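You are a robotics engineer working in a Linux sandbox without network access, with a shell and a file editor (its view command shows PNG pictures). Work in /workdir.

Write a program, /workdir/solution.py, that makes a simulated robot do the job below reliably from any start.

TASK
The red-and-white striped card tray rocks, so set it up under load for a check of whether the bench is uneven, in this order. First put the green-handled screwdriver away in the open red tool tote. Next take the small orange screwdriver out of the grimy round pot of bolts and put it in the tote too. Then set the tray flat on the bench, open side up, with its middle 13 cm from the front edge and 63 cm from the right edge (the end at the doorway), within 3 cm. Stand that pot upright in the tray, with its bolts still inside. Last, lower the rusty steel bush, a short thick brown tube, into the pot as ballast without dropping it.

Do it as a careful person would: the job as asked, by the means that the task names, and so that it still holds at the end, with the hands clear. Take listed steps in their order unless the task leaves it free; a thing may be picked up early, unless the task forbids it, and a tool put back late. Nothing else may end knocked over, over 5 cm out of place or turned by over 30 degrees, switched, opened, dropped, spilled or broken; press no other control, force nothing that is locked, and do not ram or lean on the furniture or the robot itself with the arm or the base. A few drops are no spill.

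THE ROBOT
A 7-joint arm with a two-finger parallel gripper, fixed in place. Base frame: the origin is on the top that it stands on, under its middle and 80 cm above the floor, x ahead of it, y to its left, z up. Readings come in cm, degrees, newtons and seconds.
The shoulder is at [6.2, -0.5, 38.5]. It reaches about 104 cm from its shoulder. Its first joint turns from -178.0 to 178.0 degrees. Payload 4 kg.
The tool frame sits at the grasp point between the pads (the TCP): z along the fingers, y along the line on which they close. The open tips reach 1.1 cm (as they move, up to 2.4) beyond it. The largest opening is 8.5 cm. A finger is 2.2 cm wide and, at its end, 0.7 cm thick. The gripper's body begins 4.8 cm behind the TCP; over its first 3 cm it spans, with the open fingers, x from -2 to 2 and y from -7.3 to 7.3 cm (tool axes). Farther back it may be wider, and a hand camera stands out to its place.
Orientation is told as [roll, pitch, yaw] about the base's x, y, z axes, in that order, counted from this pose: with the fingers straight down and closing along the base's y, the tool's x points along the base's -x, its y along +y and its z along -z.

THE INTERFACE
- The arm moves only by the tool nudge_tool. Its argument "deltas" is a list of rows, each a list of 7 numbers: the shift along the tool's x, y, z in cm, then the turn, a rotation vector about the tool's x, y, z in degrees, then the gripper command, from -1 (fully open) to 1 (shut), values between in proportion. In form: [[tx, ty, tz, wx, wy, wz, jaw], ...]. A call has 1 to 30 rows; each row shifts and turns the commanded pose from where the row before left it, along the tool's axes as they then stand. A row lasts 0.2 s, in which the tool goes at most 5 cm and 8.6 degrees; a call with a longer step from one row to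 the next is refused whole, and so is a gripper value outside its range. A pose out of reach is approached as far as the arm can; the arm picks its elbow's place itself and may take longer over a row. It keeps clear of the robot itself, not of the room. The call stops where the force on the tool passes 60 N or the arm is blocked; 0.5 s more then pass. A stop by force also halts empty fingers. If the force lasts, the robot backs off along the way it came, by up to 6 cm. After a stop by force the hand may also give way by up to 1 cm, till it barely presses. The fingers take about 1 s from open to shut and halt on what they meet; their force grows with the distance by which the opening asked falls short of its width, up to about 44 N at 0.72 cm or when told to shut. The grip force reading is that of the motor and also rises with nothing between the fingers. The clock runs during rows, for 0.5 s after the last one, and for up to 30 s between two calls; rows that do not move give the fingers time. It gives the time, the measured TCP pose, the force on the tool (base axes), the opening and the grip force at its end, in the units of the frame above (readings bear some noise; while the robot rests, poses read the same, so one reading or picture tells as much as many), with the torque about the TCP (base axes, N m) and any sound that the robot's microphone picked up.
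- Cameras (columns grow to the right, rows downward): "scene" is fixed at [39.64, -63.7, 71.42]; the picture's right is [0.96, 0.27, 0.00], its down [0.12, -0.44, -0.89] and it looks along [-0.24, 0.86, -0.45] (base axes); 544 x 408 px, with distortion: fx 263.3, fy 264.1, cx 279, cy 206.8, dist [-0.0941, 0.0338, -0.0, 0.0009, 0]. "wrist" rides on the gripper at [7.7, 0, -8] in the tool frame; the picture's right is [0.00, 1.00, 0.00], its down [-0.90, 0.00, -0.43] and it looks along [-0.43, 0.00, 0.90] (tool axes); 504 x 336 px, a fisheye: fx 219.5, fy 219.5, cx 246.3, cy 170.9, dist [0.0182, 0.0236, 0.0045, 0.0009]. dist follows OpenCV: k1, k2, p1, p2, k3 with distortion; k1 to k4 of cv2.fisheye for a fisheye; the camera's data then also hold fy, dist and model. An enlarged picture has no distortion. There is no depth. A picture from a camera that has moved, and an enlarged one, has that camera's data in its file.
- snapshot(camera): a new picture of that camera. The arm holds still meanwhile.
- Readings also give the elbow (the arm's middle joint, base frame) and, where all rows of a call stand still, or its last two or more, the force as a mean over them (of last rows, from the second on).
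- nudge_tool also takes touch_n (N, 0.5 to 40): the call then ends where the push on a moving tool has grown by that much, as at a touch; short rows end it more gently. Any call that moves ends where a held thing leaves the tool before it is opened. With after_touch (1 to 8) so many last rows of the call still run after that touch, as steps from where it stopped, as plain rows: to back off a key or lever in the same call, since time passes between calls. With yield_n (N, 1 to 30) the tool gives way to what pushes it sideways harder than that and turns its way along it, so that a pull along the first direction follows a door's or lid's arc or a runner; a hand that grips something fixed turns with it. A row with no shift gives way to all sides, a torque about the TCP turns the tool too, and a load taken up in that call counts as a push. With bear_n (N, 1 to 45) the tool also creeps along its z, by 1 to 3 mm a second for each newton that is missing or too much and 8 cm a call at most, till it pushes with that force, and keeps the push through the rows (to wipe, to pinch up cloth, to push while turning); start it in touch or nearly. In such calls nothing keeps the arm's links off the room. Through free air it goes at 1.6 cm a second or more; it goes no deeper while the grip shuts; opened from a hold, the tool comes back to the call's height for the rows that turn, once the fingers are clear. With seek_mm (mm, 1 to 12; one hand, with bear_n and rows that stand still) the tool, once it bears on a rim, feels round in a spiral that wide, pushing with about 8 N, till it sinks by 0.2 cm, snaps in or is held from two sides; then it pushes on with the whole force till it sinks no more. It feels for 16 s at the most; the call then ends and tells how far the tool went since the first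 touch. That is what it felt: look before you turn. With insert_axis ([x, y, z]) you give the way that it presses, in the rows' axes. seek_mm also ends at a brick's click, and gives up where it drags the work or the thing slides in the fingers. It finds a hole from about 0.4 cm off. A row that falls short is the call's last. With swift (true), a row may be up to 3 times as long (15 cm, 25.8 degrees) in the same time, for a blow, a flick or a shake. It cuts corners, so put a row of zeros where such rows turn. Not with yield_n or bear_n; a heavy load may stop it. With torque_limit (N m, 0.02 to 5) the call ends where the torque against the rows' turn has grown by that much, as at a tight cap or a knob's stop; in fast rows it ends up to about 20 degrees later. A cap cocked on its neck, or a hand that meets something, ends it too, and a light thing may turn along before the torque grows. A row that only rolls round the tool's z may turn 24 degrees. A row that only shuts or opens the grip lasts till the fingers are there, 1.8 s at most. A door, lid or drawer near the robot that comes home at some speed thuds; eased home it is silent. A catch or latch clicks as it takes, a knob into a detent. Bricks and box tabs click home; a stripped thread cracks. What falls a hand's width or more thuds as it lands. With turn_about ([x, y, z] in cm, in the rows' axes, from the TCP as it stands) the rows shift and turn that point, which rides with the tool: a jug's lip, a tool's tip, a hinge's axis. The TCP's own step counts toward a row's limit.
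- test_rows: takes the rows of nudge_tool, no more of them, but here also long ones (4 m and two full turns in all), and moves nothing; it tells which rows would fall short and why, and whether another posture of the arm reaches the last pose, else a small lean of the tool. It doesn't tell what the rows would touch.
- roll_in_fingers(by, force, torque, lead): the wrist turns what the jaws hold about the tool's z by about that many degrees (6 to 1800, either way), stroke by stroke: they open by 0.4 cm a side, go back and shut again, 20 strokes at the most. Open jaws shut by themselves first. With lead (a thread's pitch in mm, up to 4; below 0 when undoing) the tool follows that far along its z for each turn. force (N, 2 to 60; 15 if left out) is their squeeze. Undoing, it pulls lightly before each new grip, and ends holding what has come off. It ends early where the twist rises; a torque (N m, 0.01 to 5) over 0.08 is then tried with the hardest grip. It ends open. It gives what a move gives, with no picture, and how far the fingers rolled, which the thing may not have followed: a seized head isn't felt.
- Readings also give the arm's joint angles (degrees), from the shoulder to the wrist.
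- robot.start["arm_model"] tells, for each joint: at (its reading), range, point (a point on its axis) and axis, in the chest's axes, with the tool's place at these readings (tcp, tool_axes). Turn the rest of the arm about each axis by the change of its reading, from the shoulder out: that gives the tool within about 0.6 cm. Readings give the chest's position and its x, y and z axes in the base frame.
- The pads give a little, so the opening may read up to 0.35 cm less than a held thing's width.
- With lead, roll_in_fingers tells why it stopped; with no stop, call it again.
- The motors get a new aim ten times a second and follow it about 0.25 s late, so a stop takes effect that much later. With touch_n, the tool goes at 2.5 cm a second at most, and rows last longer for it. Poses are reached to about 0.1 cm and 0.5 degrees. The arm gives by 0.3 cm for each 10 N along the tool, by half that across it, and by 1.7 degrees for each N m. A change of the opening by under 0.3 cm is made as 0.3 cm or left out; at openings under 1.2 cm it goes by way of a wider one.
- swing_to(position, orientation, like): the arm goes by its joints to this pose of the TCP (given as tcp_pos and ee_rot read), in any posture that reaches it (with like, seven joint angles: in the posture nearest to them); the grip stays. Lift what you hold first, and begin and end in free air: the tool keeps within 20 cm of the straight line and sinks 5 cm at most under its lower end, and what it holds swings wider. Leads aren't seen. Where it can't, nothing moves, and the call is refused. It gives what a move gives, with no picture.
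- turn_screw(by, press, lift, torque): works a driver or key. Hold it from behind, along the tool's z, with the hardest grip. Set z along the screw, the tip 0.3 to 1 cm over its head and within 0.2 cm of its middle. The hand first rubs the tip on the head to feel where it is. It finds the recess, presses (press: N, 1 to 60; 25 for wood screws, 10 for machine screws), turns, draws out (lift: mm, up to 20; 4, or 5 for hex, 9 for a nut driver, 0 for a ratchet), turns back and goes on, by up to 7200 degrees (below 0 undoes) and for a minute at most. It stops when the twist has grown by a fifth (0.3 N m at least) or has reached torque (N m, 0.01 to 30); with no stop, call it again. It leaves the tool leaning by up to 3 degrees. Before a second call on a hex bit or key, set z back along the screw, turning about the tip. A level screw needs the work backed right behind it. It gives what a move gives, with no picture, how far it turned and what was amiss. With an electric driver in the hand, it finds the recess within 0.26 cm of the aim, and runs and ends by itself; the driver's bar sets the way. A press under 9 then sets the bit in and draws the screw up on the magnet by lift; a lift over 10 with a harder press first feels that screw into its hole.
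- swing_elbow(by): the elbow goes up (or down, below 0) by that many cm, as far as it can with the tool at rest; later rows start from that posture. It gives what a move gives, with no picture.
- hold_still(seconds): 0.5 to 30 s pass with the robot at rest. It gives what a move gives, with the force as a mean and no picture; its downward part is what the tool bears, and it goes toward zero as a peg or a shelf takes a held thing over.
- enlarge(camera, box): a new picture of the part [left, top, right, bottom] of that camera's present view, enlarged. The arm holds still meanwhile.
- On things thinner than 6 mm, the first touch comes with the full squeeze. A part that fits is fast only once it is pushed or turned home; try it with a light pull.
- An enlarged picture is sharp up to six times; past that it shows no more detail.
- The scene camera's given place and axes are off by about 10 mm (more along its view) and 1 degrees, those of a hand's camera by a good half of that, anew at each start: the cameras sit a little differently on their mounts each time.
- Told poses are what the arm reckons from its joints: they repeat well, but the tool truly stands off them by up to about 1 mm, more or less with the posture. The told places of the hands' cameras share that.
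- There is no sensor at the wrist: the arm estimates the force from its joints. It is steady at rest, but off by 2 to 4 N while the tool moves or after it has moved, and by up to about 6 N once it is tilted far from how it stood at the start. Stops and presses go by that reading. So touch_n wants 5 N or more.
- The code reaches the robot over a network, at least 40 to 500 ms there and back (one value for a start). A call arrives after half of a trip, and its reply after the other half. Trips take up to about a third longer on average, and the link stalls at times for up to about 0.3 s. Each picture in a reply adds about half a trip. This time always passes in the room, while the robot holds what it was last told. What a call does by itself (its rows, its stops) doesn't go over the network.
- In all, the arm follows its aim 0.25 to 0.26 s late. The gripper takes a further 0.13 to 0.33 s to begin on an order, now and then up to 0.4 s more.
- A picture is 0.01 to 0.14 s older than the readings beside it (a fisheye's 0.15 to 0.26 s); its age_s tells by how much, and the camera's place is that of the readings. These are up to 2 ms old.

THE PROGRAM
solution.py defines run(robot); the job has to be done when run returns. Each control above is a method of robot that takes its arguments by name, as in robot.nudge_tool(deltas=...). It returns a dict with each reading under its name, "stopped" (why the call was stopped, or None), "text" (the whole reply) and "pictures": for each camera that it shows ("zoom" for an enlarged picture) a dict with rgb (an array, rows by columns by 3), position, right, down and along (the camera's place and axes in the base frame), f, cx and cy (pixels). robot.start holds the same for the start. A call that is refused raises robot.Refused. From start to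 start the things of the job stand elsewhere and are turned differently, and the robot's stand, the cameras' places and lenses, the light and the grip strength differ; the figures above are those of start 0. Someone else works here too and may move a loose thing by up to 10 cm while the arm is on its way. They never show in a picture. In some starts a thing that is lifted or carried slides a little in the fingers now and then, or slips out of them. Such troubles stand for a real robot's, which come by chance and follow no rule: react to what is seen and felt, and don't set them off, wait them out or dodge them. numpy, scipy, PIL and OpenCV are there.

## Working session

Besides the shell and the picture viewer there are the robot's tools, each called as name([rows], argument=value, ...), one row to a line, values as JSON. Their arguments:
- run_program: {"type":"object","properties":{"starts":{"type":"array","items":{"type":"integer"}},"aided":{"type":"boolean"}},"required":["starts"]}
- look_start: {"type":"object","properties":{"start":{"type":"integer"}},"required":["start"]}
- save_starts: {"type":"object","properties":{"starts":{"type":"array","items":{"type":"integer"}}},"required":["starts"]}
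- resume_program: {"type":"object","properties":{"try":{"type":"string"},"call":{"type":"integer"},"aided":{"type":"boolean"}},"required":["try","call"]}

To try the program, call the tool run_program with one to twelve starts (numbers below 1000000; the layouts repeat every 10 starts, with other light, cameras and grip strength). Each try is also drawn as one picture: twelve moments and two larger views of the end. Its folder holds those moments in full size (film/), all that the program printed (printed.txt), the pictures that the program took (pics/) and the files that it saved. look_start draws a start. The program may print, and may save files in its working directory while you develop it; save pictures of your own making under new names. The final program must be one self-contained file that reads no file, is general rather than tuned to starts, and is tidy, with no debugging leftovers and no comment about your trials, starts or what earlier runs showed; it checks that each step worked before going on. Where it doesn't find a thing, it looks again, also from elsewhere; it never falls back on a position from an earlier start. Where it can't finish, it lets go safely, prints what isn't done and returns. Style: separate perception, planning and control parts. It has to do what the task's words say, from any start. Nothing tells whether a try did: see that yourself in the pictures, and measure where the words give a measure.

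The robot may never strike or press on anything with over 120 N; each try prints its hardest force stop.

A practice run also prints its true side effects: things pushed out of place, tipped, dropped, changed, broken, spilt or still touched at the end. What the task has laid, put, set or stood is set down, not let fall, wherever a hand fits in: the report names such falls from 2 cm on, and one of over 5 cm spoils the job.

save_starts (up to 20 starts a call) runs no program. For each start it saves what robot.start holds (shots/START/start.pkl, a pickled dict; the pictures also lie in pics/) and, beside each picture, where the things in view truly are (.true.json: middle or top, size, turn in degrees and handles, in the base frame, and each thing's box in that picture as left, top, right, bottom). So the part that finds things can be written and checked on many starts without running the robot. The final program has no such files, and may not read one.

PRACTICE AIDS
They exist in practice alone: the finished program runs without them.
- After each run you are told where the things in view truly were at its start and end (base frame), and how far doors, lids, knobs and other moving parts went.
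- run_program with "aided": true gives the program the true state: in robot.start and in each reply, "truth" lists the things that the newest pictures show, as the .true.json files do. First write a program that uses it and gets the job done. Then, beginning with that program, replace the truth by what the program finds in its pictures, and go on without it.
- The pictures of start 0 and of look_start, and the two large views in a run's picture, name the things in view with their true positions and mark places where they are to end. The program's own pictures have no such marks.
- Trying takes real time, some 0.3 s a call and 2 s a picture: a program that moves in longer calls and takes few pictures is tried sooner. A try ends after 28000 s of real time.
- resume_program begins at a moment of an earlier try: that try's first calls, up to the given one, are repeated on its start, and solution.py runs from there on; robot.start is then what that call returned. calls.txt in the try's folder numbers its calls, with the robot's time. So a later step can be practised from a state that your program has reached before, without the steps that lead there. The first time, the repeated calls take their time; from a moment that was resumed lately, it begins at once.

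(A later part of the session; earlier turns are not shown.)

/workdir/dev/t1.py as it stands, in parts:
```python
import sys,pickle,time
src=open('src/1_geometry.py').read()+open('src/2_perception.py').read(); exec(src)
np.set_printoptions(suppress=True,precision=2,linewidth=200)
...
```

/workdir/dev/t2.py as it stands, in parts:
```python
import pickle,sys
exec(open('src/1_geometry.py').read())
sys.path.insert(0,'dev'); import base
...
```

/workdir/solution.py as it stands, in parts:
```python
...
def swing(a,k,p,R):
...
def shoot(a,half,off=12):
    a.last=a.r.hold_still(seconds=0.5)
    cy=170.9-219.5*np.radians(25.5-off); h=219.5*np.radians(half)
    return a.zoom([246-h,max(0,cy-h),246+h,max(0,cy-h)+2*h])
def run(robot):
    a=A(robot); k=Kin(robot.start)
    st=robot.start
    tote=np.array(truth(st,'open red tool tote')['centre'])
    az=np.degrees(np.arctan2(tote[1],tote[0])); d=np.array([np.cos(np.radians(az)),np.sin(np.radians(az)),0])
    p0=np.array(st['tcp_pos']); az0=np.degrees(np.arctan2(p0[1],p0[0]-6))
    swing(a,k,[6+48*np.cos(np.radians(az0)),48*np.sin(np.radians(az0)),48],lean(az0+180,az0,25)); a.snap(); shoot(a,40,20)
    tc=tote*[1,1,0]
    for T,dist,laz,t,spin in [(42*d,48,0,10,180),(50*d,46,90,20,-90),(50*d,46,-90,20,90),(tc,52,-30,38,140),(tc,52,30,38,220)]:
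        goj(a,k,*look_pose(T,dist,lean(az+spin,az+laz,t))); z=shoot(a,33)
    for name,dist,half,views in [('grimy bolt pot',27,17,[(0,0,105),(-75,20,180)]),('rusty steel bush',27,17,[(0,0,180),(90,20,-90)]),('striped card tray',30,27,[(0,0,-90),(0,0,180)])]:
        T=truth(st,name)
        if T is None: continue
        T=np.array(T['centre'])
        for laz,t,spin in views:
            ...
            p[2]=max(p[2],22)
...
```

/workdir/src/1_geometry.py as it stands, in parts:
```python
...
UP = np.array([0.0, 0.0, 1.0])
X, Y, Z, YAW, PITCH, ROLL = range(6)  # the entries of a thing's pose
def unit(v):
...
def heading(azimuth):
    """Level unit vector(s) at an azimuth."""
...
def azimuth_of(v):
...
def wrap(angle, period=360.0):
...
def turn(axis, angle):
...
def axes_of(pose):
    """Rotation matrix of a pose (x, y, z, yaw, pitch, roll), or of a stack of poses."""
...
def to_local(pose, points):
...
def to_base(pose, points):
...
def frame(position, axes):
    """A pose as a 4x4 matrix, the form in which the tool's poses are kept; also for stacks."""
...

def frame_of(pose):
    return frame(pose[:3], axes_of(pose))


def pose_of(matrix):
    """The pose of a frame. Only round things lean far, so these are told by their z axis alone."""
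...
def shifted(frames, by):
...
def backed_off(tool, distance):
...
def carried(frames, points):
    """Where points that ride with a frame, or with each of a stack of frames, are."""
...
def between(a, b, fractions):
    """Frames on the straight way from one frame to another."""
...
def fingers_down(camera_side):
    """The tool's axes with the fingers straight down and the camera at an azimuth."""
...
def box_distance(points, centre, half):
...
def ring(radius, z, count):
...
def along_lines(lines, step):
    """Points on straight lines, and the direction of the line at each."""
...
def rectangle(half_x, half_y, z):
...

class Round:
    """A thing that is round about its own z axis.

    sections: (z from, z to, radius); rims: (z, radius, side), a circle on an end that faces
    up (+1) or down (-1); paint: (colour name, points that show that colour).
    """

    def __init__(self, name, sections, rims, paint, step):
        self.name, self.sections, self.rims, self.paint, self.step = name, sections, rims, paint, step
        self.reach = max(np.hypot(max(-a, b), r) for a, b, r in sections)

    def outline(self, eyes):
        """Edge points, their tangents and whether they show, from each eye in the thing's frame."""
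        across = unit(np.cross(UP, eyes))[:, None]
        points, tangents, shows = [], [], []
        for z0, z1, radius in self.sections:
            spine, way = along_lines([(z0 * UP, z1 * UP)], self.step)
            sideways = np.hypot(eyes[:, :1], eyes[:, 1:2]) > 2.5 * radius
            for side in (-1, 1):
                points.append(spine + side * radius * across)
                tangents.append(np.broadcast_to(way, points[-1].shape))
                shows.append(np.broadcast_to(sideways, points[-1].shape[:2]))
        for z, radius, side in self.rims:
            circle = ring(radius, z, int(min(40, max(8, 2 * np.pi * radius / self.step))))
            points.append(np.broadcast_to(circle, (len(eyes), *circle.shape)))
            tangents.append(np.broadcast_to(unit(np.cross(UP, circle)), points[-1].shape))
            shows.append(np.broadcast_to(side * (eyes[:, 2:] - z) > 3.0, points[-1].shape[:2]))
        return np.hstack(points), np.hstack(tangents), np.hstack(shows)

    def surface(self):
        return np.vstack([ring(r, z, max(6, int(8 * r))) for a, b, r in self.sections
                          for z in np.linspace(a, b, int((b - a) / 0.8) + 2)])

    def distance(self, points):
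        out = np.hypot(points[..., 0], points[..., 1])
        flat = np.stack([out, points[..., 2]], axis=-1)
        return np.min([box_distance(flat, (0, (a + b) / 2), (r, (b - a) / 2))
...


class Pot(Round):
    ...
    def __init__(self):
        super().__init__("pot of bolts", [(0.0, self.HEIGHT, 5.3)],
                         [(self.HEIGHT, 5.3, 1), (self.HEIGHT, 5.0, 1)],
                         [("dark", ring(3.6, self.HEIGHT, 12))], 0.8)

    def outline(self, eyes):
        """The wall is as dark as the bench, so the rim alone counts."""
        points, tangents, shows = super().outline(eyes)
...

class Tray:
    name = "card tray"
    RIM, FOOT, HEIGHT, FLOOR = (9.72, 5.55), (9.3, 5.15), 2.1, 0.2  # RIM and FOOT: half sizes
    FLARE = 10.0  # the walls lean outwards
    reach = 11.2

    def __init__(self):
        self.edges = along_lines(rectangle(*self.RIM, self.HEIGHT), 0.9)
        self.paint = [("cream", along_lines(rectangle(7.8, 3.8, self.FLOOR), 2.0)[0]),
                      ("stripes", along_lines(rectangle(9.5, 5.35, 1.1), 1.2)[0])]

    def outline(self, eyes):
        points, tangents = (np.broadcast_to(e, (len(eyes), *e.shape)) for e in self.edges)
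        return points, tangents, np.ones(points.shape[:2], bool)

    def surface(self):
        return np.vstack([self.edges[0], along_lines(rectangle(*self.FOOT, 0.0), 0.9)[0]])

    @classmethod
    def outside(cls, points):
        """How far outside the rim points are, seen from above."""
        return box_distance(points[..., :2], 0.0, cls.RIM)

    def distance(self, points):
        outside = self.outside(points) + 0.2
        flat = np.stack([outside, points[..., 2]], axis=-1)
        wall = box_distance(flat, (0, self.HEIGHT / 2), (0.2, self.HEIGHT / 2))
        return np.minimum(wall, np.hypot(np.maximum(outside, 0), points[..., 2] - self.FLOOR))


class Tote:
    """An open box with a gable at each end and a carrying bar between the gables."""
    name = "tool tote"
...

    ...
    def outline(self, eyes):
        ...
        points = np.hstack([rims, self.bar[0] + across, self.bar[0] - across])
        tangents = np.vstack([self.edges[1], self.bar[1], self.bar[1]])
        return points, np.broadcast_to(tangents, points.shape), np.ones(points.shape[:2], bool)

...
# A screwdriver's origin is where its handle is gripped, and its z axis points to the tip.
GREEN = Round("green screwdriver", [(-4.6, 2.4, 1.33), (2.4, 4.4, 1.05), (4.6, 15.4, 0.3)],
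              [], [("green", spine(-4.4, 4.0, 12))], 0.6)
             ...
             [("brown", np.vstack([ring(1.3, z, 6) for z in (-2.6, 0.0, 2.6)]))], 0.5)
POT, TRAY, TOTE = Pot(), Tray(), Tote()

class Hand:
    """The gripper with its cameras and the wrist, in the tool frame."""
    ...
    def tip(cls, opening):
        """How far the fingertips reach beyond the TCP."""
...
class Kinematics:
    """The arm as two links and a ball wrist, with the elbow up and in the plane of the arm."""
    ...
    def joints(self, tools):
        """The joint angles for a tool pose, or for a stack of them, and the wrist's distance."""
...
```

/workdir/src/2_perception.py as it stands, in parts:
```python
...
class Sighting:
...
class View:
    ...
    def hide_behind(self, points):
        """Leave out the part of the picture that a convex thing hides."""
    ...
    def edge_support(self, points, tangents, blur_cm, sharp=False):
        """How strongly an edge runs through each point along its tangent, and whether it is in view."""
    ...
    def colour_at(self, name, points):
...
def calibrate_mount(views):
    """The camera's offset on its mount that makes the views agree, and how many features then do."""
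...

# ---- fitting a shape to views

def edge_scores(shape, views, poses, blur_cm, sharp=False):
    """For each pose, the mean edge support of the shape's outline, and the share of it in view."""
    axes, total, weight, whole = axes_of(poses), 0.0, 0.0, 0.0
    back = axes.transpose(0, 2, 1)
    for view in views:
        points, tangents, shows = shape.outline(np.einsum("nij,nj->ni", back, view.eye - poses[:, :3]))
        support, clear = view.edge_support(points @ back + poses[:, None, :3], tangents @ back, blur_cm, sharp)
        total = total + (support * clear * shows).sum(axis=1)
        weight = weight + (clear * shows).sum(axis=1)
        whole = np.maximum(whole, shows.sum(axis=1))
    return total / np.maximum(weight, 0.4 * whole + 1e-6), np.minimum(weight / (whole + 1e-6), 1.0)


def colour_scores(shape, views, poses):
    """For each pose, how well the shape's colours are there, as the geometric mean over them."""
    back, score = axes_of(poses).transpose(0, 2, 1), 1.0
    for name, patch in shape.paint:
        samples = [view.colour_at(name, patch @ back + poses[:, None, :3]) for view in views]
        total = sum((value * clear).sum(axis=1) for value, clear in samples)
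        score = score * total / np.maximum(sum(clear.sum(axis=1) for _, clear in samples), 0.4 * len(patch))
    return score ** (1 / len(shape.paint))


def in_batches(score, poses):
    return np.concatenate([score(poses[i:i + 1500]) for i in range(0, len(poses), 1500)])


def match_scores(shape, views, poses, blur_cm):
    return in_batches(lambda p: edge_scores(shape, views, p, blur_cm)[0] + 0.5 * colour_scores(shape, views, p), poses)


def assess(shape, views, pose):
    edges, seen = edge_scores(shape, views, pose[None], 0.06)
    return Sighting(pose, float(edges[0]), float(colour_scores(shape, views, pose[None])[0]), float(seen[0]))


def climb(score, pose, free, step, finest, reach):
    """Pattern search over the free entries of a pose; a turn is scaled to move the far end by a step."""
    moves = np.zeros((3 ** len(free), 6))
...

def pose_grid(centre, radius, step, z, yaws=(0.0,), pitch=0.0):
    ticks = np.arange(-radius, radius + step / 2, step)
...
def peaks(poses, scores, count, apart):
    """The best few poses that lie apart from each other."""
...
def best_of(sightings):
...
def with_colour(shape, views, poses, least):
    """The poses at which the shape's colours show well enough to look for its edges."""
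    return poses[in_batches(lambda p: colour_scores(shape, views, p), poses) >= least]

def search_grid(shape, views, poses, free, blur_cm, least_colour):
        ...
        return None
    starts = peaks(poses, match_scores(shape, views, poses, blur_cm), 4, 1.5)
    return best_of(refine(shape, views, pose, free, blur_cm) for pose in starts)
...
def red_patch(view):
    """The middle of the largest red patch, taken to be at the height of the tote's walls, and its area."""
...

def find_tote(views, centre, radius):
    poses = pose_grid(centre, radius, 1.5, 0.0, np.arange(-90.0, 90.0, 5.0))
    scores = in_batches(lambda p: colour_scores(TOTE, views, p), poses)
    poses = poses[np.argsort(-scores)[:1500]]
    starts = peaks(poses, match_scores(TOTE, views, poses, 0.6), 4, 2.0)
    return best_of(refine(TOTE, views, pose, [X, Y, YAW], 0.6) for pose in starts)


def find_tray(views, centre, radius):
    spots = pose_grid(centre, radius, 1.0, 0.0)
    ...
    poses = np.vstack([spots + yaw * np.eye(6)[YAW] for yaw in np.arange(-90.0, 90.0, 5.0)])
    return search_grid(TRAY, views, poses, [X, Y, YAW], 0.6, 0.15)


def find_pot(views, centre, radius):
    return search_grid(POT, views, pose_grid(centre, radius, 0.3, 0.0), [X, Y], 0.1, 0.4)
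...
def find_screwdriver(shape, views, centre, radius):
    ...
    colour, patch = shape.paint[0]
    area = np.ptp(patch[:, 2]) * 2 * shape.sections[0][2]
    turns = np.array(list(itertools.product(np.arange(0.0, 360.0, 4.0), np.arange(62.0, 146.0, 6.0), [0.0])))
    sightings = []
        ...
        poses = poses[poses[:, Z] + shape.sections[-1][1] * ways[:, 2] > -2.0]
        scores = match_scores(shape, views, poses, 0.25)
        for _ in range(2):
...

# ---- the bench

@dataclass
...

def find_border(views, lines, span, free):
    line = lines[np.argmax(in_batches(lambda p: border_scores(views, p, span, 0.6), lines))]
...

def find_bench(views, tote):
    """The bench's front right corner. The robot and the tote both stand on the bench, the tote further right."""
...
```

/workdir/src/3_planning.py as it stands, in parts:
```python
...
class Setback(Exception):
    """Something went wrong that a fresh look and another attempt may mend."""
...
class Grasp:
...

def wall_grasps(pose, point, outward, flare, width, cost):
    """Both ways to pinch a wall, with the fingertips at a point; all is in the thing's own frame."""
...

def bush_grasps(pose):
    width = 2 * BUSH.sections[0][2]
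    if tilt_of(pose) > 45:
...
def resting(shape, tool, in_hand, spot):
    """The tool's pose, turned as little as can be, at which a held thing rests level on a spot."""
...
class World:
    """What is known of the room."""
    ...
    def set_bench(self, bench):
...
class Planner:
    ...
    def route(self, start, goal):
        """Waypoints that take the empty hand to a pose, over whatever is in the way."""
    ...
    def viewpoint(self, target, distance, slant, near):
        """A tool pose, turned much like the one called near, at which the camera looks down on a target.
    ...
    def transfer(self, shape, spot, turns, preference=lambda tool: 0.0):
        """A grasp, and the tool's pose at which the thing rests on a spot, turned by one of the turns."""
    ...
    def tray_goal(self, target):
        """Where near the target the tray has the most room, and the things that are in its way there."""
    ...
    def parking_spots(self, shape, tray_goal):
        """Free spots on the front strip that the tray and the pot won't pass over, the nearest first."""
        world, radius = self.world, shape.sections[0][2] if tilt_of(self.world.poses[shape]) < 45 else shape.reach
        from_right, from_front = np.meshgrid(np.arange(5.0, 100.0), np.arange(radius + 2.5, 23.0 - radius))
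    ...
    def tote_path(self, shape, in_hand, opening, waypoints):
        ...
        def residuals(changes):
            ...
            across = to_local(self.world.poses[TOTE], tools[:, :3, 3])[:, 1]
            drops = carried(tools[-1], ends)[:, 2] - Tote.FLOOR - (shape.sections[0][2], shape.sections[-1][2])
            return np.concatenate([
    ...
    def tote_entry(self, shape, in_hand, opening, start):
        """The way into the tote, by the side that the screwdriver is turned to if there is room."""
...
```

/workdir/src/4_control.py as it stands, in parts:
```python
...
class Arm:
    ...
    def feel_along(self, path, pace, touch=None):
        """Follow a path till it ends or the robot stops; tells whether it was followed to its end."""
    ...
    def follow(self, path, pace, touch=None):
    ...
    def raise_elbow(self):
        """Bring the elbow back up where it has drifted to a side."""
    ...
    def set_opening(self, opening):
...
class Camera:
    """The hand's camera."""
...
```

View /workdir/view/a.png

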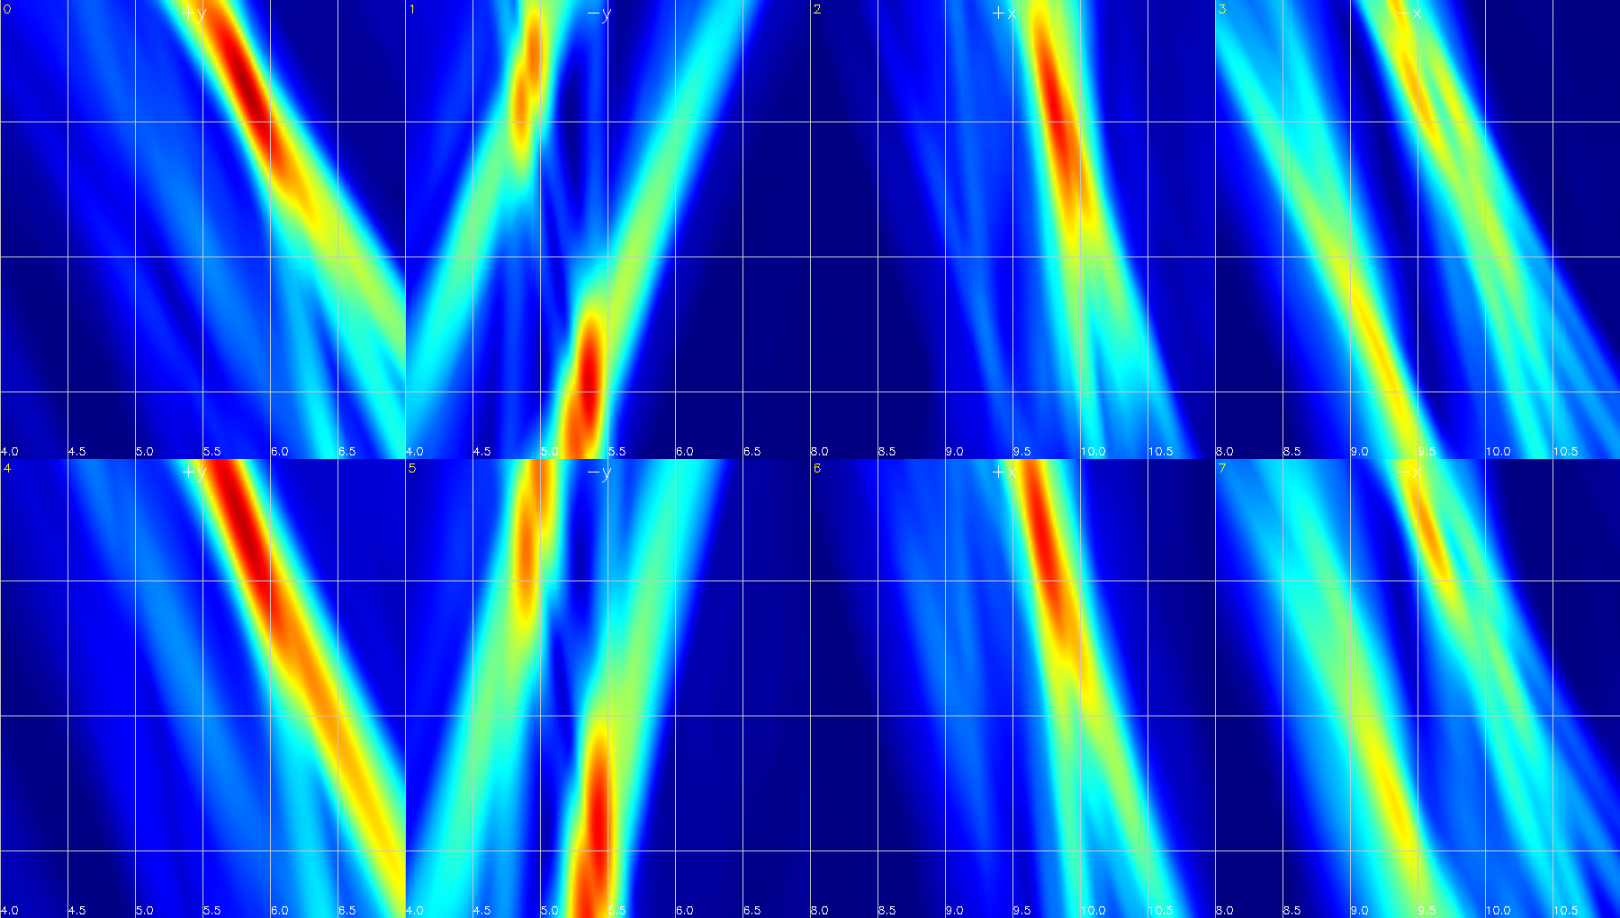

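```bash
cd /workdir; python3 - <<'EOF'
s=open('src/1_geometry.py').read()
s=s.replace('''def frame_of(pose):
    return frame(pose[:3], axes_of(pose))''','''def frame_of(pose):
    return frame(pose[..., :3], axes_of(pose))''')
a=s.index('class Round:'); b=s.index('    def surface(self):\n        return np.vstack([ring(r, z')
s=s[:a]+'''class Round:
    """A thing that is round about its own z axis.

    sections: (z from, z to, radius). rims: (z, radius, side, outer), a circle on an end that faces
    up (+1) or down (-1), which is or isn't its outer edge. paint: (colour, points of that colour).
    """

    def __init__(self, name, sections, rims, paint, step):
        self.name, self.sections, self.rims, self.paint, self.step = name, sections, rims, paint, step
        self.flanks, self.radius = sections, sections[0][2]
        self.reach = max(np.hypot(max(-a, b), r) for a, b, r in sections)

    def outline(self, eyes):
        """Edge points, their tangents and whether they show, from each eye in the thing's frame."""
        towards, far = unit(eyes * (1, 1, 0))[:, None], np.hypot(eyes[:, :1], eyes[:, 1:2])
        points, tangents, shows = [], [], []
        for z0, z1, radius in self.flanks:
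            spine, way = along_lines([(z0 * UP, z1 * UP)], self.step)
            graze = (radius / np.maximum(far, radius))[:, None]
            for side in (-1, 1):
                points.append(spine + radius * (graze * towards + side * np.sqrt(1 - graze ** 2) * np.cross(UP, towards)))
                tangents.append(way)
                shows.append(far > 1.4 * radius)
        for z, radius, side, outer in self.rims:
            circle = ring(radius, z, int(min(40, max(8, 2 * np.pi * radius / self.step))))
            points.append(np.broadcast_to(circle, (len(eyes), *circle.shape)))
            tangents.append(unit(np.cross(UP, circle)))
            shows.append((side * (eyes[:, 2:] - z) > 3.0) | (outer & (eyes[:, :2] @ circle[:, :2].T > 0.3 * radius * far + radius ** 2)))
        shows = [np.broadcast_to(show, part.shape[:2]) for show, part in zip(shows, points)]
        return np.hstack(points), np.vstack(tangents), np.hstack(shows)

'''+s[b:]
a=s.index('        super().__init__("pot of bolts"'); b=s.index('    def distance(self, points):\n        flat = np.stack([np.hypot(points[..., 0], points[..., 1]), points[..., 2]], axis=-1)\n        wall')
s=s[:a]+'''        super().__init__("pot of bolts", [(0.0, self.HEIGHT, 5.3)],
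                         [(self.HEIGHT, 5.3, 1, True), (self.HEIGHT, 5.0, 1, False)],
                         [("dark", ring(3.6, self.HEIGHT, 12))], 0.8)
        self.flanks = []  # the wall is as dark as the bench, so the rim alone counts

'''+s[b:]
a=s.index('class Tray:'); b=s.index('class Tote:')
s=s[:a]+'''class Tray:
    """A shallow box. Its long walls both lean to its +y side, so the rim lies askew over the floor."""
    name = "card tray"
    FOOT, RIM, SKEW, HEIGHT, FLOOR = (9.33, 5.33), (9.75, 5.37), 0.48, 2.15, 0.2  # FOOT and RIM: half sizes
    reach = 11.2

    def __init__(self):
        rim = along_lines(np.array(rectangle(*self.RIM, self.HEIGHT)) + (0, self.SKEW, 0), 0.9)
        foot = along_lines(rectangle(*self.FOOT, 0.1), 1.8)
        self.edges = np.vstack([rim[0], foot[0]]), np.vstack([rim[1], foot[1]])
        self.paint = [("cream", along_lines(rectangle(7.8, 3.8, self.FLOOR), 2.0)[0]),
                      ("stripes", along_lines(rectangle(9.5, 5.35, 1.1), 1.2)[0] + (0, self.SKEW / 2, 0))]

    def outline(self, eyes):
        points = np.broadcast_to(self.edges[0], (len(eyes), *self.edges[0].shape))
        return points, self.edges[1], np.ones(points.shape[:2], bool)

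    def surface(self):
        return np.vstack([along_lines(rectangle(*self.FOOT, z), 0.9)[0] for z in (0.0, self.HEIGHT)])

    @classmethod
    def outside(cls, points):
        """How far outside the walls points are, seen from above."""
        return box_distance(points[..., :2], 0.0, cls.FOOT)

    def distance(self, points):
        outside = self.outside(points)
        wall = box_distance(np.stack([outside, points[..., 2]], axis=-1), (0, self.HEIGHT / 2), (0.2, self.HEIGHT / 2))
        return np.minimum(wall, np.hypot(np.maximum(outside, 0), points[..., 2] - self.FLOOR))


'''+s[b:]
s=s.replace('''        tangents = np.vstack([self.edges[1], self.bar[1], self.bar[1]])
        return points, np.broadcast_to(tangents, points.shape), np.ones(points.shape[:2], bool)''','''        return points, np.vstack([self.edges[1], self.bar[1], self.bar[1]]), np.ones(points.shape[:2], bool)''')
a=s.index('GREEN = Round('); b=s.index('POT, TRAY, TOTE =')
s=s[:a]+'''GREEN = Round("green screwdriver", [(-4.3, 2.3, 1.33), (2.6, 4.4, 1.0), (4.6, 15.4, 0.3)],
              [(-4.6, 0.8, -1, True), (4.5, 1.1, 1, True)], [("green", spine(-4.2, 4.0, 12))], 0.6)
ORANGE = Round("orange screwdriver", [(-2.4, -0.6, 0.76), (-0.6, 2.4, 0.66), (2.5, 7.6, 0.19)],
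               [(-2.4, 0.72, -1, True), (-0.6, 0.76, 1, True), (2.4, 0.66, 1, True)],
               [("orange", spine(-2.2, -0.8, 5)), ("grey", spine(0.2, 2.0, 5))], 0.35)
BUSH = Round("steel bush", [(-3.3, 3.3, 2.1)],
             [(3.3, 2.1, 1, True), (3.3, 1.48, 1, False), (-3.3, 2.1, -1, True), (-3.3, 1.48, -1, False)],
             [("brown", np.vstack([ring(1.3, z, 6) for z in (-2.6, 0.0, 2.6)]))], 0.5)
'''+s[b:]
open('src/1_geometry.py','w').write(s)

s=open('src/2_perception.py').read()
a=s.index('# ---- fitting a shape to views'); b=s.index('def pose_grid')
s=s[:a]+'''# ---- fitting a shape to views

def edge_scores(shape, views, frames, blur_cm, sharp=False):
    """For each frame, the mean edge support of the shape's outline, and the share of it in view."""
    total, weight, whole = 0.0, 0.0, 0.0
    for view in views:
        points, tangents, shows = shape.outline(np.einsum("nji,nj->ni", frames[:, :3, :3], view.eye - frames[:, :3, 3]))
        support, clear = view.edge_support(carried(frames, points), tangents @ frames[:, :3, :3].swapaxes(1, 2), blur_cm, sharp)
        total = total + (support * clear * shows).sum(axis=1)
        weight = weight + (clear * shows).sum(axis=1)
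        whole = np.maximum(whole, shows.sum(axis=1))
    return total / np.maximum(weight, 0.4 * whole + 1e-6), np.minimum(weight / (whole + 1e-6), 1.0)


def colour_scores(shape, views, frames):
    """For each frame, how well the shape's colours are there, as the geometric mean over them."""
    score = 1.0
    for name, patch in shape.paint:
        samples = [view.colour_at(name, carried(frames, patch)) for view in views]
        total = sum((value * clear).sum(axis=1) for value, clear in samples)
        score = score * total / np.maximum(sum(clear.sum(axis=1) for _, clear in samples), 0.4 * len(patch))
    return score ** (1 / len(shape.paint))


def in_batches(score, poses):
    return np.concatenate([score(poses[i:i + 1500]) for i in range(0, len(poses), 1500)])


def match_scores(shape, views, frames, blur_cm):
    return in_batches(lambda f: edge_scores(shape, views, f, blur_cm)[0] + 0.5 * colour_scores(shape, views, f), frames)


def assess(shape, views, at):
    edges, seen = edge_scores(shape, views, at[None], 0.06)
    return Sighting(pose_of(at), float(edges[0]), float(colour_scores(shape, views, at[None])[0]), float(seen[0]))


def climb(score, pose, free, step, finest, reach):
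    """Pattern search over the free entries of a pose; a turn is scaled to move the far end by a step."""
    moves = np.zeros((3 ** len(free), 6))
    moves[:, free] = list(itertools.product((0, -1, 1), repeat=len(free)))
    moves[:, 3:] *= np.degrees(1 / reach)
    for _ in range(60):
        best = np.argmax(score(pose + step * moves))
        pose = pose + step * moves[best]
        if best == 0:
            step /= 2
            if step < finest:
                break
    return pose


def refine(shape, views, pose, free, blur_cm=0.25, place=frame_of):
    """Slide a pose onto the edges, from a coarse blur down to a fine one; place makes frames of poses."""
    for blur in (0.6, 0.25, 0.1):
        if blur <= blur_cm:
            pose = climb(lambda p: match_scores(shape, views, place(p), blur), pose, free, blur, blur / 2, shape.reach)
    pose = climb(lambda p: edge_scores(shape, views, place(p), 0.04, True)[0] + 0.1 * colour_scores(shape, views, place(p)),
                 pose, free, 0.08, 0.01, shape.reach)
    return assess(shape, views, place(pose))


'''+s[b:]
s=s.replace('''    return poses[in_batches(lambda p: colour_scores(shape, views, p), poses) >= least]''','''    return poses[in_batches(lambda f: colour_scores(shape, views, f), frame_of(poses)) >= least]''')
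s=s.replace("peaks(poses, match_scores(shape, views, poses, blur_cm), 4, 1.5)","peaks(poses, match_scores(shape, views, frame_of(poses), blur_cm), 4, 1.5)")
s=s.replace("in_batches(lambda p: colour_scores(TOTE, views, p), poses)","in_batches(lambda f: colour_scores(TOTE, views, f), frame_of(poses))")
s=s.replace("match_scores(TOTE, views, poses, 0.6)","match_scores(TOTE, views, frame_of(poses), 0.6)")
s=s.replace("scores = match_scores(shape, views, poses, 0.25)","scores = match_scores(shape, views, frame_of(poses), 0.25)")
s=s.replace('''    return best_of(refine(TOTE, views, pose, [X, Y, YAW], 0.6) for pose in starts)
''','''    tote = best_of(refine(TOTE, views, pose, [X, Y, YAW], 0.6) for pose in starts)
    tote.pose[YAW] = azimuth_of(tote.pose) + wrap(tote.pose[YAW] - azimuth_of(tote.pose), 180)  # x away from the robot
    return tote
''')
s=s.replace('''    return search_grid(TRAY, views, poses, [X, Y, YAW], 0.6, 0.15)
''','''    tray = search_grid(TRAY, views, poses, [X, Y, YAW], 0.6, 0.15)
    if tray is None:
        return None
    starts = [np.r_[to_base(tray.pose, (0, shift * Tray.SKEW, 0)), tray.pose[YAW] + half_turn, 0, 0]
              for shift, half_turn in ((0, 0), (-1, 0), (1, 0), (0, 180), (1, 180), (2, 180))]
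    return best_of(refine(TRAY, views, start, [X, Y, YAW], 0.1) for start in starts)
''')
s=s.replace("2 * shape.sections[0][2]\n    turns","2 * shape.radius\n    turns")
s=s.replace('''# ---- the bench
''','''def find(shape, views, centre, radius):
    """The best sighting of a thing within a radius of a place, or None where none is convincing."""
    finders = {TOTE: [find_tote], TRAY: [find_tray], POT: [find_pot], BUSH: [find_standing_bush, find_lying_bush]}
    for finder in finders.get(shape, [functools.partial(find_screwdriver, shape)]):
        sighting = finder(views, centre, radius)
        if convincing(shape, sighting):
            return sighting
    return None


def convincing(shape, sighting):
    edges, colour = {TOTE: (0.55, 0.5), TRAY: (0.4, 0.25), POT: (0.55, 0.4), BUSH: (0.55, 0.5),
                     GREEN: (0.4, 0.55), ORANGE: (0.3, 0.5)}[shape]
    return sighting is not None and sighting.edges > edges and sighting.colour > colour and sighting.seen > 0.3


def find_in_hand(shape, view, tool, in_hand, opening):
    """Where a held thing is, given that it can only slide and turn between the pads and sag a little."""
    pads = backed_off(tool, 1.0 - Hand.tip(opening))
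    from_pads = np.linalg.inv(pads) @ tool @ in_hand

    def place(slides):
        return pads @ frame_of(slides) @ from_pads

    steps = np.arange(-2.0, 2.1, 0.4)
    slides = np.array(list(itertools.product(steps, [0], steps, [0], np.arange(-28, 29, 4), [0])), float)
    reluctance = 0.02 * (np.linalg.norm(slides[:, :3], axis=1) + np.abs(slides[:, PITCH]) / 10)
    starts = [np.zeros(6), slides[np.argmax(match_scores(shape, [view], place(slides), 0.1) - reluctance)]]
    free = [X, Y, Z, PITCH, ROLL]
    firm, slid = (refine(shape, [view], start, free, 0.1, place) for start in starts)
    return slid if slid.score > firm.score + 0.05 else firm


# ---- the bench
''')
open('src/2_perception.py','w').write(s)

s=open('src/3_planning.py').read()
a=s.index('def wall_grasps'); b=s.index('def bush_grasps')
s=s[:a]+'''def wall_grasps(pose, point, outward, cost):
    """Both ways to pinch an upright wall, with the fingertips at a point in the thing's own frame."""
    for side in (-90, 90):
        yield Grasp(frame_of(pose) @ backed_off(frame(point, fingers_down(outward + side)), Hand.tip(0.0)), 0.0, 2.4, cost)


def tray_grasps(pose):
    for outward, along in itertools.product((0, 90, 180, 270), (0.0, -2.5, 2.5)):
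        point = heading(outward) * np.r_[Tray.FOOT, 0] + along * heading(outward + 90) + 0.6 * UP
        yield from wall_grasps(pose, point, outward, abs(along) / 2 + (3.0 if outward % 180 == 0 else 0.0))


def pot_grasps(pose):
    for outward in np.arange(0.0, 360.0, 15.0):
        yield from wall_grasps(pose, Pot.RADIUS * heading(outward) + (Pot.HEIGHT - 3.0) * UP, outward, 0.0)


'''+s[b:]
s=s.replace("2 * BUSH.sections[0][2]","2 * BUSH.radius").replace("2 * shape.sections[0][2]","2 * shape.radius")
s=s.replace("shape.sections[0][2] if tilt","shape.radius if tilt").replace("(shape.sections[0][2], shape.sections[-1][2])","(shape.radius, shape.sections[-1][2])")
open('src/3_planning.py','w').write(s)
EOF
cat > src/5_job.py <<'EOF'
# =====================================================================================
# THE JOB: look, plan, act and check, step by step
# =====================================================================================

class Scout:
    """Takes the camera about and keeps what is known of the room up to date."""
    NUDGE = 13.0  # how far from its last place a thing is looked for first

    def __init__(self, arm, planner):
        self.arm, self.planner, self.world, self.camera = arm, planner, planner.world, Camera(arm)

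    def travel(self, tool):
        self.arm.follow(self.planner.route(self.arm.tool, tool), Arm.BRISK)
        self.arm.raise_elbow()

    def look(self, target, span, distance, slants, camera_side=None):
        """Views of a round patch of the bench, one at each slant."""
        views = []
        for slant in slants:
            near = self.arm.tool if camera_side is None else frame(target, fingers_down(camera_side))
            self.travel(self.planner.viewpoint(target, distance, slant, near))
            views.append(self.camera.shoot(target + ring(span, 0, 12)))
        return views

    def spot_tote(self):
        """Swing the camera out, facing away from the robot, till a large red thing shows."""
        first = azimuth_of(self.arm.tool[:3, 3])
        for azimuth in wrap(first + np.array([0, -50, 50, -100, 100])):
            tool = frame(54 * heading(azimuth) + 48 * UP, turn(heading(azimuth - 90), 25) @ fingers_down(azimuth))
            self.arm.swing(tool, self.planner.kinematics.joints(tool)[0])
            view = self.camera.shoot(65 * heading(azimuth) + ring(55, 0, 12))
            middle, area = red_patch(view)
            if area > 200:
                return view, middle * (1, 1, 0)
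        raise Setback("the tool tote is nowhere in sight")

    def survey(self):
        """Calibrate the camera, and find the tote, the bench's edges and the things on the bench."""
        first, rough = self.spot_tote()
        out = azimuth_of(rough)
        along, across = heading(out), heading(out + 90)
        strip = self.look(50 * along, 30, 46, [-0.36 * across], out + 90)
        strip += self.look(42 * along, 30, 48, [-0.18 * along], out)
        strip += self.look(50 * along, 30, 46, [0.36 * across], out - 90)
        views = [first, *strip]
        for side in (1, -1):
            views += self.look(rough, 32, 52, [0.39 * side * across - 0.68 * along], out - 40 * side)
        self.camera.mount, agreeing = calibrate_mount(views)
        tote = find(TOTE, views, rough, 18)
        if agreeing < 100 or tote is None:
            raise Setback("the tool tote can't be made out")
        bench, score = find_bench(views, tote.pose)
        if score < 0.2:
            raise Setback("the bench's edges can't be made out")
        self.world.poses[TOTE] = tote.pose
        self.world.set_bench(bench)
        for shape in (TRAY, POT, BUSH, GREEN, ORANGE):
            self.note(shape, find(shape, strip, 48 * along, 36))

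    def note(self, shape, sighting):
        if sighting is not None:
            self.world.poses[shape] = sighting.pose
        return sighting is not None

    def close_look(self, shape, pose):
        """Two views of a thing from either side of it."""
        slant = 0.36 * heading(pose[YAW] + 90 if shape in (GREEN, ORANGE, TRAY) else self.world.bench.azimuth)
        if TOTE in self.world.poses and Tote.holds(self.world.poses[TOTE], pose):
            tote = self.world.poses[TOTE]
            side = np.sign(to_local(tote, pose[:3])[1]) * heading(tote[YAW] + 90)
            slants = [0.02 * side - 0.4 * heading(tote[YAW]), 0.45 * side - 0.4 * heading(tote[YAW])]
            return self.look(pose[:3], 13, 34, slants)
        slant *= np.sign(slant @ (self.arm.tool[:3, 3] - pose[:3])) or 1
        middle = pose[:3] + (4 * axes_of(pose)[:, 2] if shape is GREEN else 0)
        return self.look(middle, 14 if shape in (GREEN, TRAY) else 10, 28, [slant, -slant])

    def inspect(self, shape, pose):
        """Look closely for a thing near a pose, and again if it isn't quite there. Tells whether it was found."""
        for _ in range(3):
            views = self.close_look(shape, pose)
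            if not self.note(shape, find(shape, views, pose[:3], self.NUDGE)):
                return False
            pose, expected = self.world.poses[shape], pose
            if np.linalg.norm(pose[:3] - expected[:3]) < 3.0:
                break
        self.keep_track(views, but=shape)
        return True

    def keep_track(self, views, but=None):
        """Follow the other things on the bench, in case that one has been moved."""
        for shape in (TRAY, POT, BUSH):
            pose = self.world.poses.get(shape)
            if shape is not but and pose is not None and not convincing(shape, assess(shape, views, frame_of(pose))):
                self.note(shape, find(shape, views, pose[:3], self.NUDGE))

    def locate(self, shape):
        """Find a thing where it was last, or else wherever wider looks along the bench show it."""
        last = self.world.poses.get(shape)
        if last is not None and self.inspect(shape, last):
            return self.world.poses[shape]
        self.world.poses.pop(shape, None)
        spots = [self.world.bench.point(right, front) for front in (12.0, 35.0) for right in (62.0, 40.0, 84.0, 20.0)]
        for spot in ([] if last is None else [last[:3] * (1, 1, 0)]) + spots:
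            slant = 0.3 * heading(self.world.bench.azimuth + 90)
            sighting = find(shape, self.look(spot, 24, 42, [slant, -slant]), spot, 24)
            if sighting is not None and self.inspect(shape, sighting.pose):
                return self.world.poses[shape]
        raise Setback(f"the {shape.name} can't be found")

    def glance(self, shape, behind=None):
        """Check from where the hand is that a thing is still in its place; tells how far it has moved, or inf."""
        pose = self.world.poses[shape]
        view = self.camera.shoot(to_base(pose, ring(shape.reach + 3, 0, 12)) if shape in (TOTE, TRAY) else
                                 to_base(pose, 1.3 * shape.surface()))
        if behind is not None:
            view.hide_behind(behind)
        sighting = refine(shape, [view], pose, [X, Y, YAW] if shape in (TOTE, TRAY) else [X, Y], 0.1)
        return (np.linalg.norm(sighting.pose[:3] - pose[:3]), sighting.pose) if convincing(shape, sighting) else (np.inf, pose)

    def in_hand(self, shape, expected):
        """How the held thing sits in the hand, or None where it isn't there."""
        tool = self.arm.tool
        view = self.camera.shoot(carried(tool @ expected, 1.2 * shape.surface()))
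        sighting = find_in_hand(shape, view, tool, expected, self.arm.opening)
        return np.linalg.inv(tool) @ frame_of(sighting.pose) if convincing(shape, sighting) else None


class Job:
    TRAY_FROM_RIGHT, TRAY_FROM_FRONT = 63.0, 13.0
    ATTEMPTS = 4

    def __init__(self, robot):
        self.arm, self.world = Arm(robot), World()
        self.planner = Planner(Kinematics(robot.start), self.world)
        self.scout = Scout(self.arm, self.planner)
        self.held = self.grasp = self.in_hand = None

    # ---- taking hold and letting go

    def pick_up(self, shape, grasp, lift):
        self.scout.travel(backed_off(grasp.tool, Planner.APPROACH))
        self.arm.set_opening(grasp.opening)
        if self.scout.glance(shape)[0] > 0.5:
            raise Setback(f"the {shape.name} isn't where it was")
        self.arm.follow([backed_off(grasp.tool, 4.5)], Arm.STEADY)
        self.arm.follow([grasp.tool], Arm.SLOW, touch=10)
        self.arm.set_opening(0.0)
        if abs(self.arm.opening - grasp.width) > 0.7:
            raise Setback(f"the fingers missed the {shape.name}")
        self.held, self.grasp = shape, grasp
        self.in_hand = np.linalg.inv(grasp.tool) @ frame_of(self.world.poses[shape])
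        self.arm.follow([shifted(grasp.tool, lift * UP)], Arm.SLOW)
        self.check_hold()

    def check_hold(self):
        in_hand = self.scout.in_hand(self.held, self.in_hand)
        if in_hand is not None:
            self.in_hand = in_hand

    def lower(self, tool, early, late):
        """Go down to a pose, creeping from a little above it to a little below, till the thing rests."""
        above = shifted(tool, early * UP)
        if self.arm.tool[2, 3] > above[2, 3]:
            self.arm.follow([above], Arm.SLOW, touch=12)
        self.arm.feel_along([shifted(tool, -late * UP)], Arm.CREEP, touch=6)
        return self.arm.tool[2, 3] - tool[2, 3]

    def release(self, gap, way_out):
        self.world.poses[self.held] = pose_of(self.arm.tool @ self.in_hand)
        self.held = None
        self.arm.set_opening(self.arm.opening + gap)
        self.arm.follow(way_out, Arm.SLOW, touch=15)
        self.arm.set_opening(Hand.MAX_OPENING)

    def carry(self, goal, room):
        self.arm.follow(self.planner.carry(self.held, self.in_hand, self.arm.tool, goal, room), Arm.STEADY)

    def set_down(self, spot, early=0.8):
        tool = resting(self.held, self.arm.tool, self.in_hand, spot)
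        self.arm.follow([shifted(tool, (self.arm.tool[2, 3] - tool[2, 3]) * UP)], Arm.SLOW)
        self.lower(tool, early, 0.3)
        self.release(1.5, [backed_off(self.arm.tool, 7.0)])

    def move(self, shape, spot, turns):
        grasp, goal = self.planner.transfer(shape, spot, turns)
        self.pick_up(shape, grasp, 1.5)
        self.carry(goal, 1.2)
        self.check_hold()
        self.set_down(spot)

    # ---- the steps

    def put_away(self, shape):
        pose = self.scout.locate(shape)
        if Tote.holds(self.world.poses[TOTE], pose):
            return True
        grasp, _ = self.planner.grasp(shape)
        self.pick_up(shape, grasp, 3.0)
        path = self.planner.tote_entry(shape, self.in_hand, round(self.arm.opening + 1.0, 1), self.arm.tool)
        self.carry(path[0], 4.0)
        self.arm.follow(path[:1], Arm.STEADY)
        self.scout.glance(TOTE, carried(self.arm.tool @ self.in_hand, shape.surface()))
        self.check_hold()
        last = between(path[-2], path[-1], [0.8])[0]
        self.arm.follow([*path[1:-1], last], Arm.SLOW, touch=12)
        self.arm.feel_along([path[-1], shifted(path[-1], -0.5 * UP)], Arm.CREEP, touch=6)
        self.release(1.0, path[::-1])
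        return False

    def park(self, shape, tray_goal):
        self.scout.locate(shape)
        for spot in self.planner.parking_spots(shape, tray_goal):
            return self.move(shape, spot, (0, -30, 30, -60, 60, -90, 90))

    def set_tray(self):
        target = self.world.bench.point(self.TRAY_FROM_RIGHT, self.TRAY_FROM_FRONT)
        pose = self.scout.locate(TRAY)
        if np.linalg.norm(pose[:2] - target[:2]) < 1.8:
            return True
        goal, in_the_way = self.planner.tray_goal(target)
        if in_the_way:
            self.park(in_the_way[0], goal)
        else:
            self.move(TRAY, goal[:3], (goal[YAW] - pose[YAW],))
        return False

    def stand_pot(self):
        tray, pot = self.world.poses[TRAY], self.scout.locate(POT)
        if np.linalg.norm(pot[:2] - tray[:2]) < 3.0:
            return True
        spot = tray[:3] + Tray.FLOOR * UP
        grasp, goal = self.planner.transfer(POT, spot, (0, -15, 15, -30, 30, -60, 60, -90, 90),
                                            lambda tool: 4 * abs(tool[:3, 1] @ heading(tray[YAW])))
        self.pick_up(POT, grasp, 1.5)
        self.carry(goal, 1.2)
        self.check_hold()
        self.scout.glance(TRAY, carried(self.arm.tool @ self.in_hand, POT.surface()))
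        self.set_down(spot, 2.6)
        return False

    def lower_bush(self):
        pot, bush = self.world.poses[POT], self.scout.locate(BUSH)
        if np.linalg.norm(pot[:2] - bush[:2]) < 4.0:
            return True
        spot = np.r_[pot[:2], Tray.FLOOR + Pot.FLOOR]
        grasp, goal = self.planner.transfer(BUSH, spot, (0, -30, 30, -60, 60, -90, 90))
        self.pick_up(BUSH, grasp, 1.5)
        self.carry(goal, 1.2)
        self.check_hold()
        self.scout.glance(POT, carried(self.arm.tool @ self.in_hand, BUSH.surface()))
        self.set_down(spot, 2.6)
        return False

    def do(self):
        self.scout.survey()
        for step in (lambda: self.put_away(GREEN), lambda: self.put_away(ORANGE), self.set_tray, self.stand_pot, self.lower_bush):
            for _ in range(self.ATTEMPTS):
                if step():
                    break


def run(robot):
    Job(robot).do()
EOF
python3 - <<'EOF'
s=open('/workdir/src/1_geometry.py').read()
s=s.replace('''    def distance(self, points):
        """Distance to the walls, the gables''','''    @classmethod
    def holds(cls, tote, pose):
        """Whether a thing at a pose is down inside the tote."""
        return bool(np.all(np.abs(to_local(tote, pose[:3])) < (cls.LONG, cls.WIDE, cls.WALL - 2)))

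    def distance(self, points):
        """Distance to the walls, the gables''')
open('/workdir/src/1_geometry.py','w').write(s)
EOF
cat > dev/tail.py <<'EOF'


# ---------------- development logging
import pickle as _pk, time as _tm, traceback as _tb
np.set_printoptions(suppress=True, precision=2, linewidth=220)
_LOG = open("log.txt", "w"); _VIEWS = []; _ST = {"truth": {}, "n": 0, "t0": _tm.time()}
_NAMES = {"green screwdriver": GREEN, "small orange screwdriver": ORANGE, "striped card tray": TRAY, "grimy bolt pot": POT, "rusty steel bush": BUSH, "open red tool tote": TOTE}
def _log(*a):
    print(*a, file=_LOG, flush=True)
def _centre(shape, pose):
    off = {GREEN: 5.45, ORANGE: 2.6, TRAY: 1.05, POT: 3.3, BUSH: 0, TOTE: 9}[shape]
    return to_base(pose, (0, 0, off))
def _s(shape, s):
    if s is None: return "None"
    t = _ST["truth"].get(shape)
    e = "" if t is None else f" ERR {_centre(shape, s.pose) - t['centre']} tyaw {t['yaw']} ttilt {t['tilt']}"
    return f"{s.pose} e{s.edges:.2f} c{s.colour:.2f} s{s.seen:.2f}{e}"
class _Proxy:
    def __init__(s, r): s._r = r; s.start = r.start; s.Refused = r.Refused
    def __getattr__(s, name):
        f = getattr(s._r, name)
        def call(**k):
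            try: r = f(**k)
            except s.Refused as e:
                _log("   REFUSED", name, e); raise
            _ST["n"] += 1
            for t in r.get("truth") or []:
                if t["name"] in _NAMES and "centre" in t: _ST["truth"][_NAMES[t["name"]]] = t
            if name == "enlarge":
                _ST["last_truth"] = r.get("truth")
            elif name != "hold_still":
                _log(f"   #{_ST['n']} {name[:5]} {len(k.get('deltas', []))} {k.get('touch_n', '')} t{r['time']} p{r['tcp_pos']} r{r['ee_rot']} F{r['force']} w{r['gripper_width']}/{r['gripper_force']} q3,7 {r['joint angles'][2]},{r['joint angles'][6]}", r["stopped"] or "", r.get("sound") or r.get("sounds") or "")
                if r["stopped"]: _log("      TEXT", r["text"][:500].replace("\n", " | "))
            return r
        return call
_View = View
class View(_View):
    def __init__(s, picture, tool, opening, mount):
        super().__init__(picture, tool, opening, mount)
        s.id = len(_VIEWS)
        _VIEWS.append(dict(picture=picture, tool=tool, opening=opening, mount=mount, truth=_ST.get("last_truth"), call=_ST["n"]))
def _wrap_find(name):
    f = globals()[name]
    def g(*a, **k):
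        t = _tm.process_time(); r = f(*a, **k)
        shape = a[0] if not isinstance(a[0], list) else {"find_tote": TOTE, "find_tray": TRAY, "find_pot": POT}.get(name, BUSH)
        views = a[0] if isinstance(a[0], list) else a[1] if isinstance(a[1], list) else [a[1]]
        _log(f" {name} {shape.name} v{[v.id for v in views]} {_s(shape, r)} {_tm.process_time() - t:.1f}s")
        return r
    globals()[name] = g
for _n in [n for n in list(globals()) if n.startswith("find_") and n not in ("find_bench", "find_border")]: _wrap_find(_n)
def _wrap_method(cls, name, result=True):
    f = getattr(cls, name)
    def fmt(x):
        if hasattr(x, "name"): return x.name
        if isinstance(x, Grasp): return f"Grasp({pose_of(x.tool)[:3]} z{x.tool[:3,2]} x{x.tool[:3,0]} c{x.cost:.1f})"
        if isinstance(x, np.ndarray): return f"F({x[:3,3]} z{x[:3,2]})" if x.shape == (4, 4) else str(x) if x.size < 8 else "arr"
        if isinstance(x, (tuple, list)): return "(" + ", ".join(map(fmt, x)) + ")"
        if isinstance(x, float): return f"{x:.2f}"
        return str(x)[:60]
    def g(s, *a, **k):
        t = _tm.process_time()
        if not result: _log(f"{name.upper()} {fmt(a)}")
        try: r = f(s, *a, **k)
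        except Setback as e:
            if not getattr(e, "logged", 0): _log(f"!! SETBACK in {name}: {e}"); e.logged = 1
            raise
        if result: _log(f" {name} {fmt(a[:1])} -> {fmt(r)} {_tm.process_time() - t:.1f}s")
        return r
    setattr(cls, name, g)
for _c, _ns, _r in ((Job, "put_away park set_tray stand_pot lower_bush pick_up set_down release recover put_back", False), (Job, "lower", True),
                    (Scout, "locate survey", False), (Scout, "in_hand glance", True), (Planner, "grasp carry tray_goal parking_spots tote_path", True)):
    for _n in _ns.split():
        if hasattr(_c, _n): _wrap_method(_c, _n, _r)
_convincing = convincing
def convincing(shape, s, *a, **k):
    r = _convincing(shape, s, *a, **k)
    import sys
    who = sys._getframe(1).f_code.co_name
    if who not in ("find", "in_hand"): _log(f"  conv[{who}] {shape.name} {r} {_s(shape, s)}")
    return r
_run = run
def run(robot):
    try: _run(_Proxy(robot))
    except Exception:
        _log(_tb.format_exc()); print(_tb.format_exc()[-600:])
    finally:
        _log("real", round(_tm.time() - _ST["t0"]), "cpu", round(_tm.process_time()))
        _pk.dump(_VIEWS, open("views.pkl", "wb"))
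EOF
cat > dev/build.sh <<'EOF'
#!/bin/bash
cd /workdir
cat src/[1-5]_*.py > solution.py
if [ "$1" != final ]; then cat dev/tail.py >> solution.py; fi
if [ -n "$2" ]; then cat $2 >> solution.py; fi
python3 -m py_compile solution.py && wc -l solution.py
EOF
chmod +x dev/build.sh; dev/build.sh
```

```text
1576 solution.py
```

run_program(starts=[1], aided=true)

```text
start 1: the program ran to its end; ended at 54 s after 20 calls; force stops 0; side effects: none; picture: runs/006_start1/film.png
truly, at the start (base frame, cm): green screwdriver middle [42.4, 9.4, 2.5], turned 90.0 degrees; open red tool tote middle [88.0, 1.0, 9.0], turned 0.0 degrees; small orange screwdriver middle [59.1, -5.0, 3.1], turned 15.0 degrees; striped card tray middle [42.4, -0.6, 1.1], turned 90.0 degrees; bench front strip top [47.0, 1.0, 0.0], turned 0.0 degrees; grimy bolt pot middle [59.0, -5.0, 3.3], turned 0.0 degrees; striped card tray top [42.4, -0.6, 0.2], turned 90.0 degrees; rusty steel bush middle [61.0, 5.5, 3.3], turned 165.0 degrees
truly, at the end (base frame, cm): green screwdriver middle [42.4, 9.4, 2.5], turned 90.0 degrees; open red tool tote middle [88.0, 1.0, 9.0], turned 0.0 degrees; small orange screwdriver middle [59.1, -5.0, 3.1], turned 15.0 degrees; striped card tray middle [42.4, -0.6, 1.1], turned 90.0 degrees; bench front strip top [47.0, 1.0, 0.0], turned 0.0 degrees; grimy bolt pot middle [59.0, -5.0, 3.3], turned 0.0 degrees; striped card tray top [42.4, -0.6, 0.2], turned 90.0 degrees; rusty steel bush middle [61.0, 5.5, 3.3], turned 165.0 degrees; dark bolt middle [57.9, -6.8, 1.2], turned 0.0 degrees; dark bolt middle [57.5, -5.0, 1.2], turned 4.0 degrees; dark bolt middle [59.1, -3.3, 1.2], turned -3.0 degrees; black knurled idle screw middle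 [68.0, 25.7, 11.2], turned -102.0 degrees; thread tape spool middle [64.0, 19.5, 1.3], turned 10.0 degrees; teal solenoid coil middle [75.2, 19.5, 2.5], turned -35.0 degrees
^^^^^^^^^^^^^^^^^^^^^^^^^^^^^^^
  File "solution.py", line 1245, in look
    self.travel(self.planner.viewpoint(target, distance, slant, near))
    ~~~~~~~~~~~^^^^^^^^^^^^^^^^^^^^^^^^^^^^^^^^^^^^^^^^^^^^^^^^^^^^^^^
  File "solution.py", line 1237, in travel
    self.arm.follow(self.planner.route(self.arm.tool, tool), Arm.BRISK)
    ~~~~~~~~~~~~~~~^^^^^^^^^^^^^^^^^^^^^^^^^^^^^^^^^^^^^^^^^^^^^^^^^^^^
  File "solution.py", line 1176, in follow
    raise Setback(f"the arm stopped on its way ({self.reply['stopped'] or 'out of reach'})")
<run_path>.Setback: the arm stopped on its way (out of reach)
```

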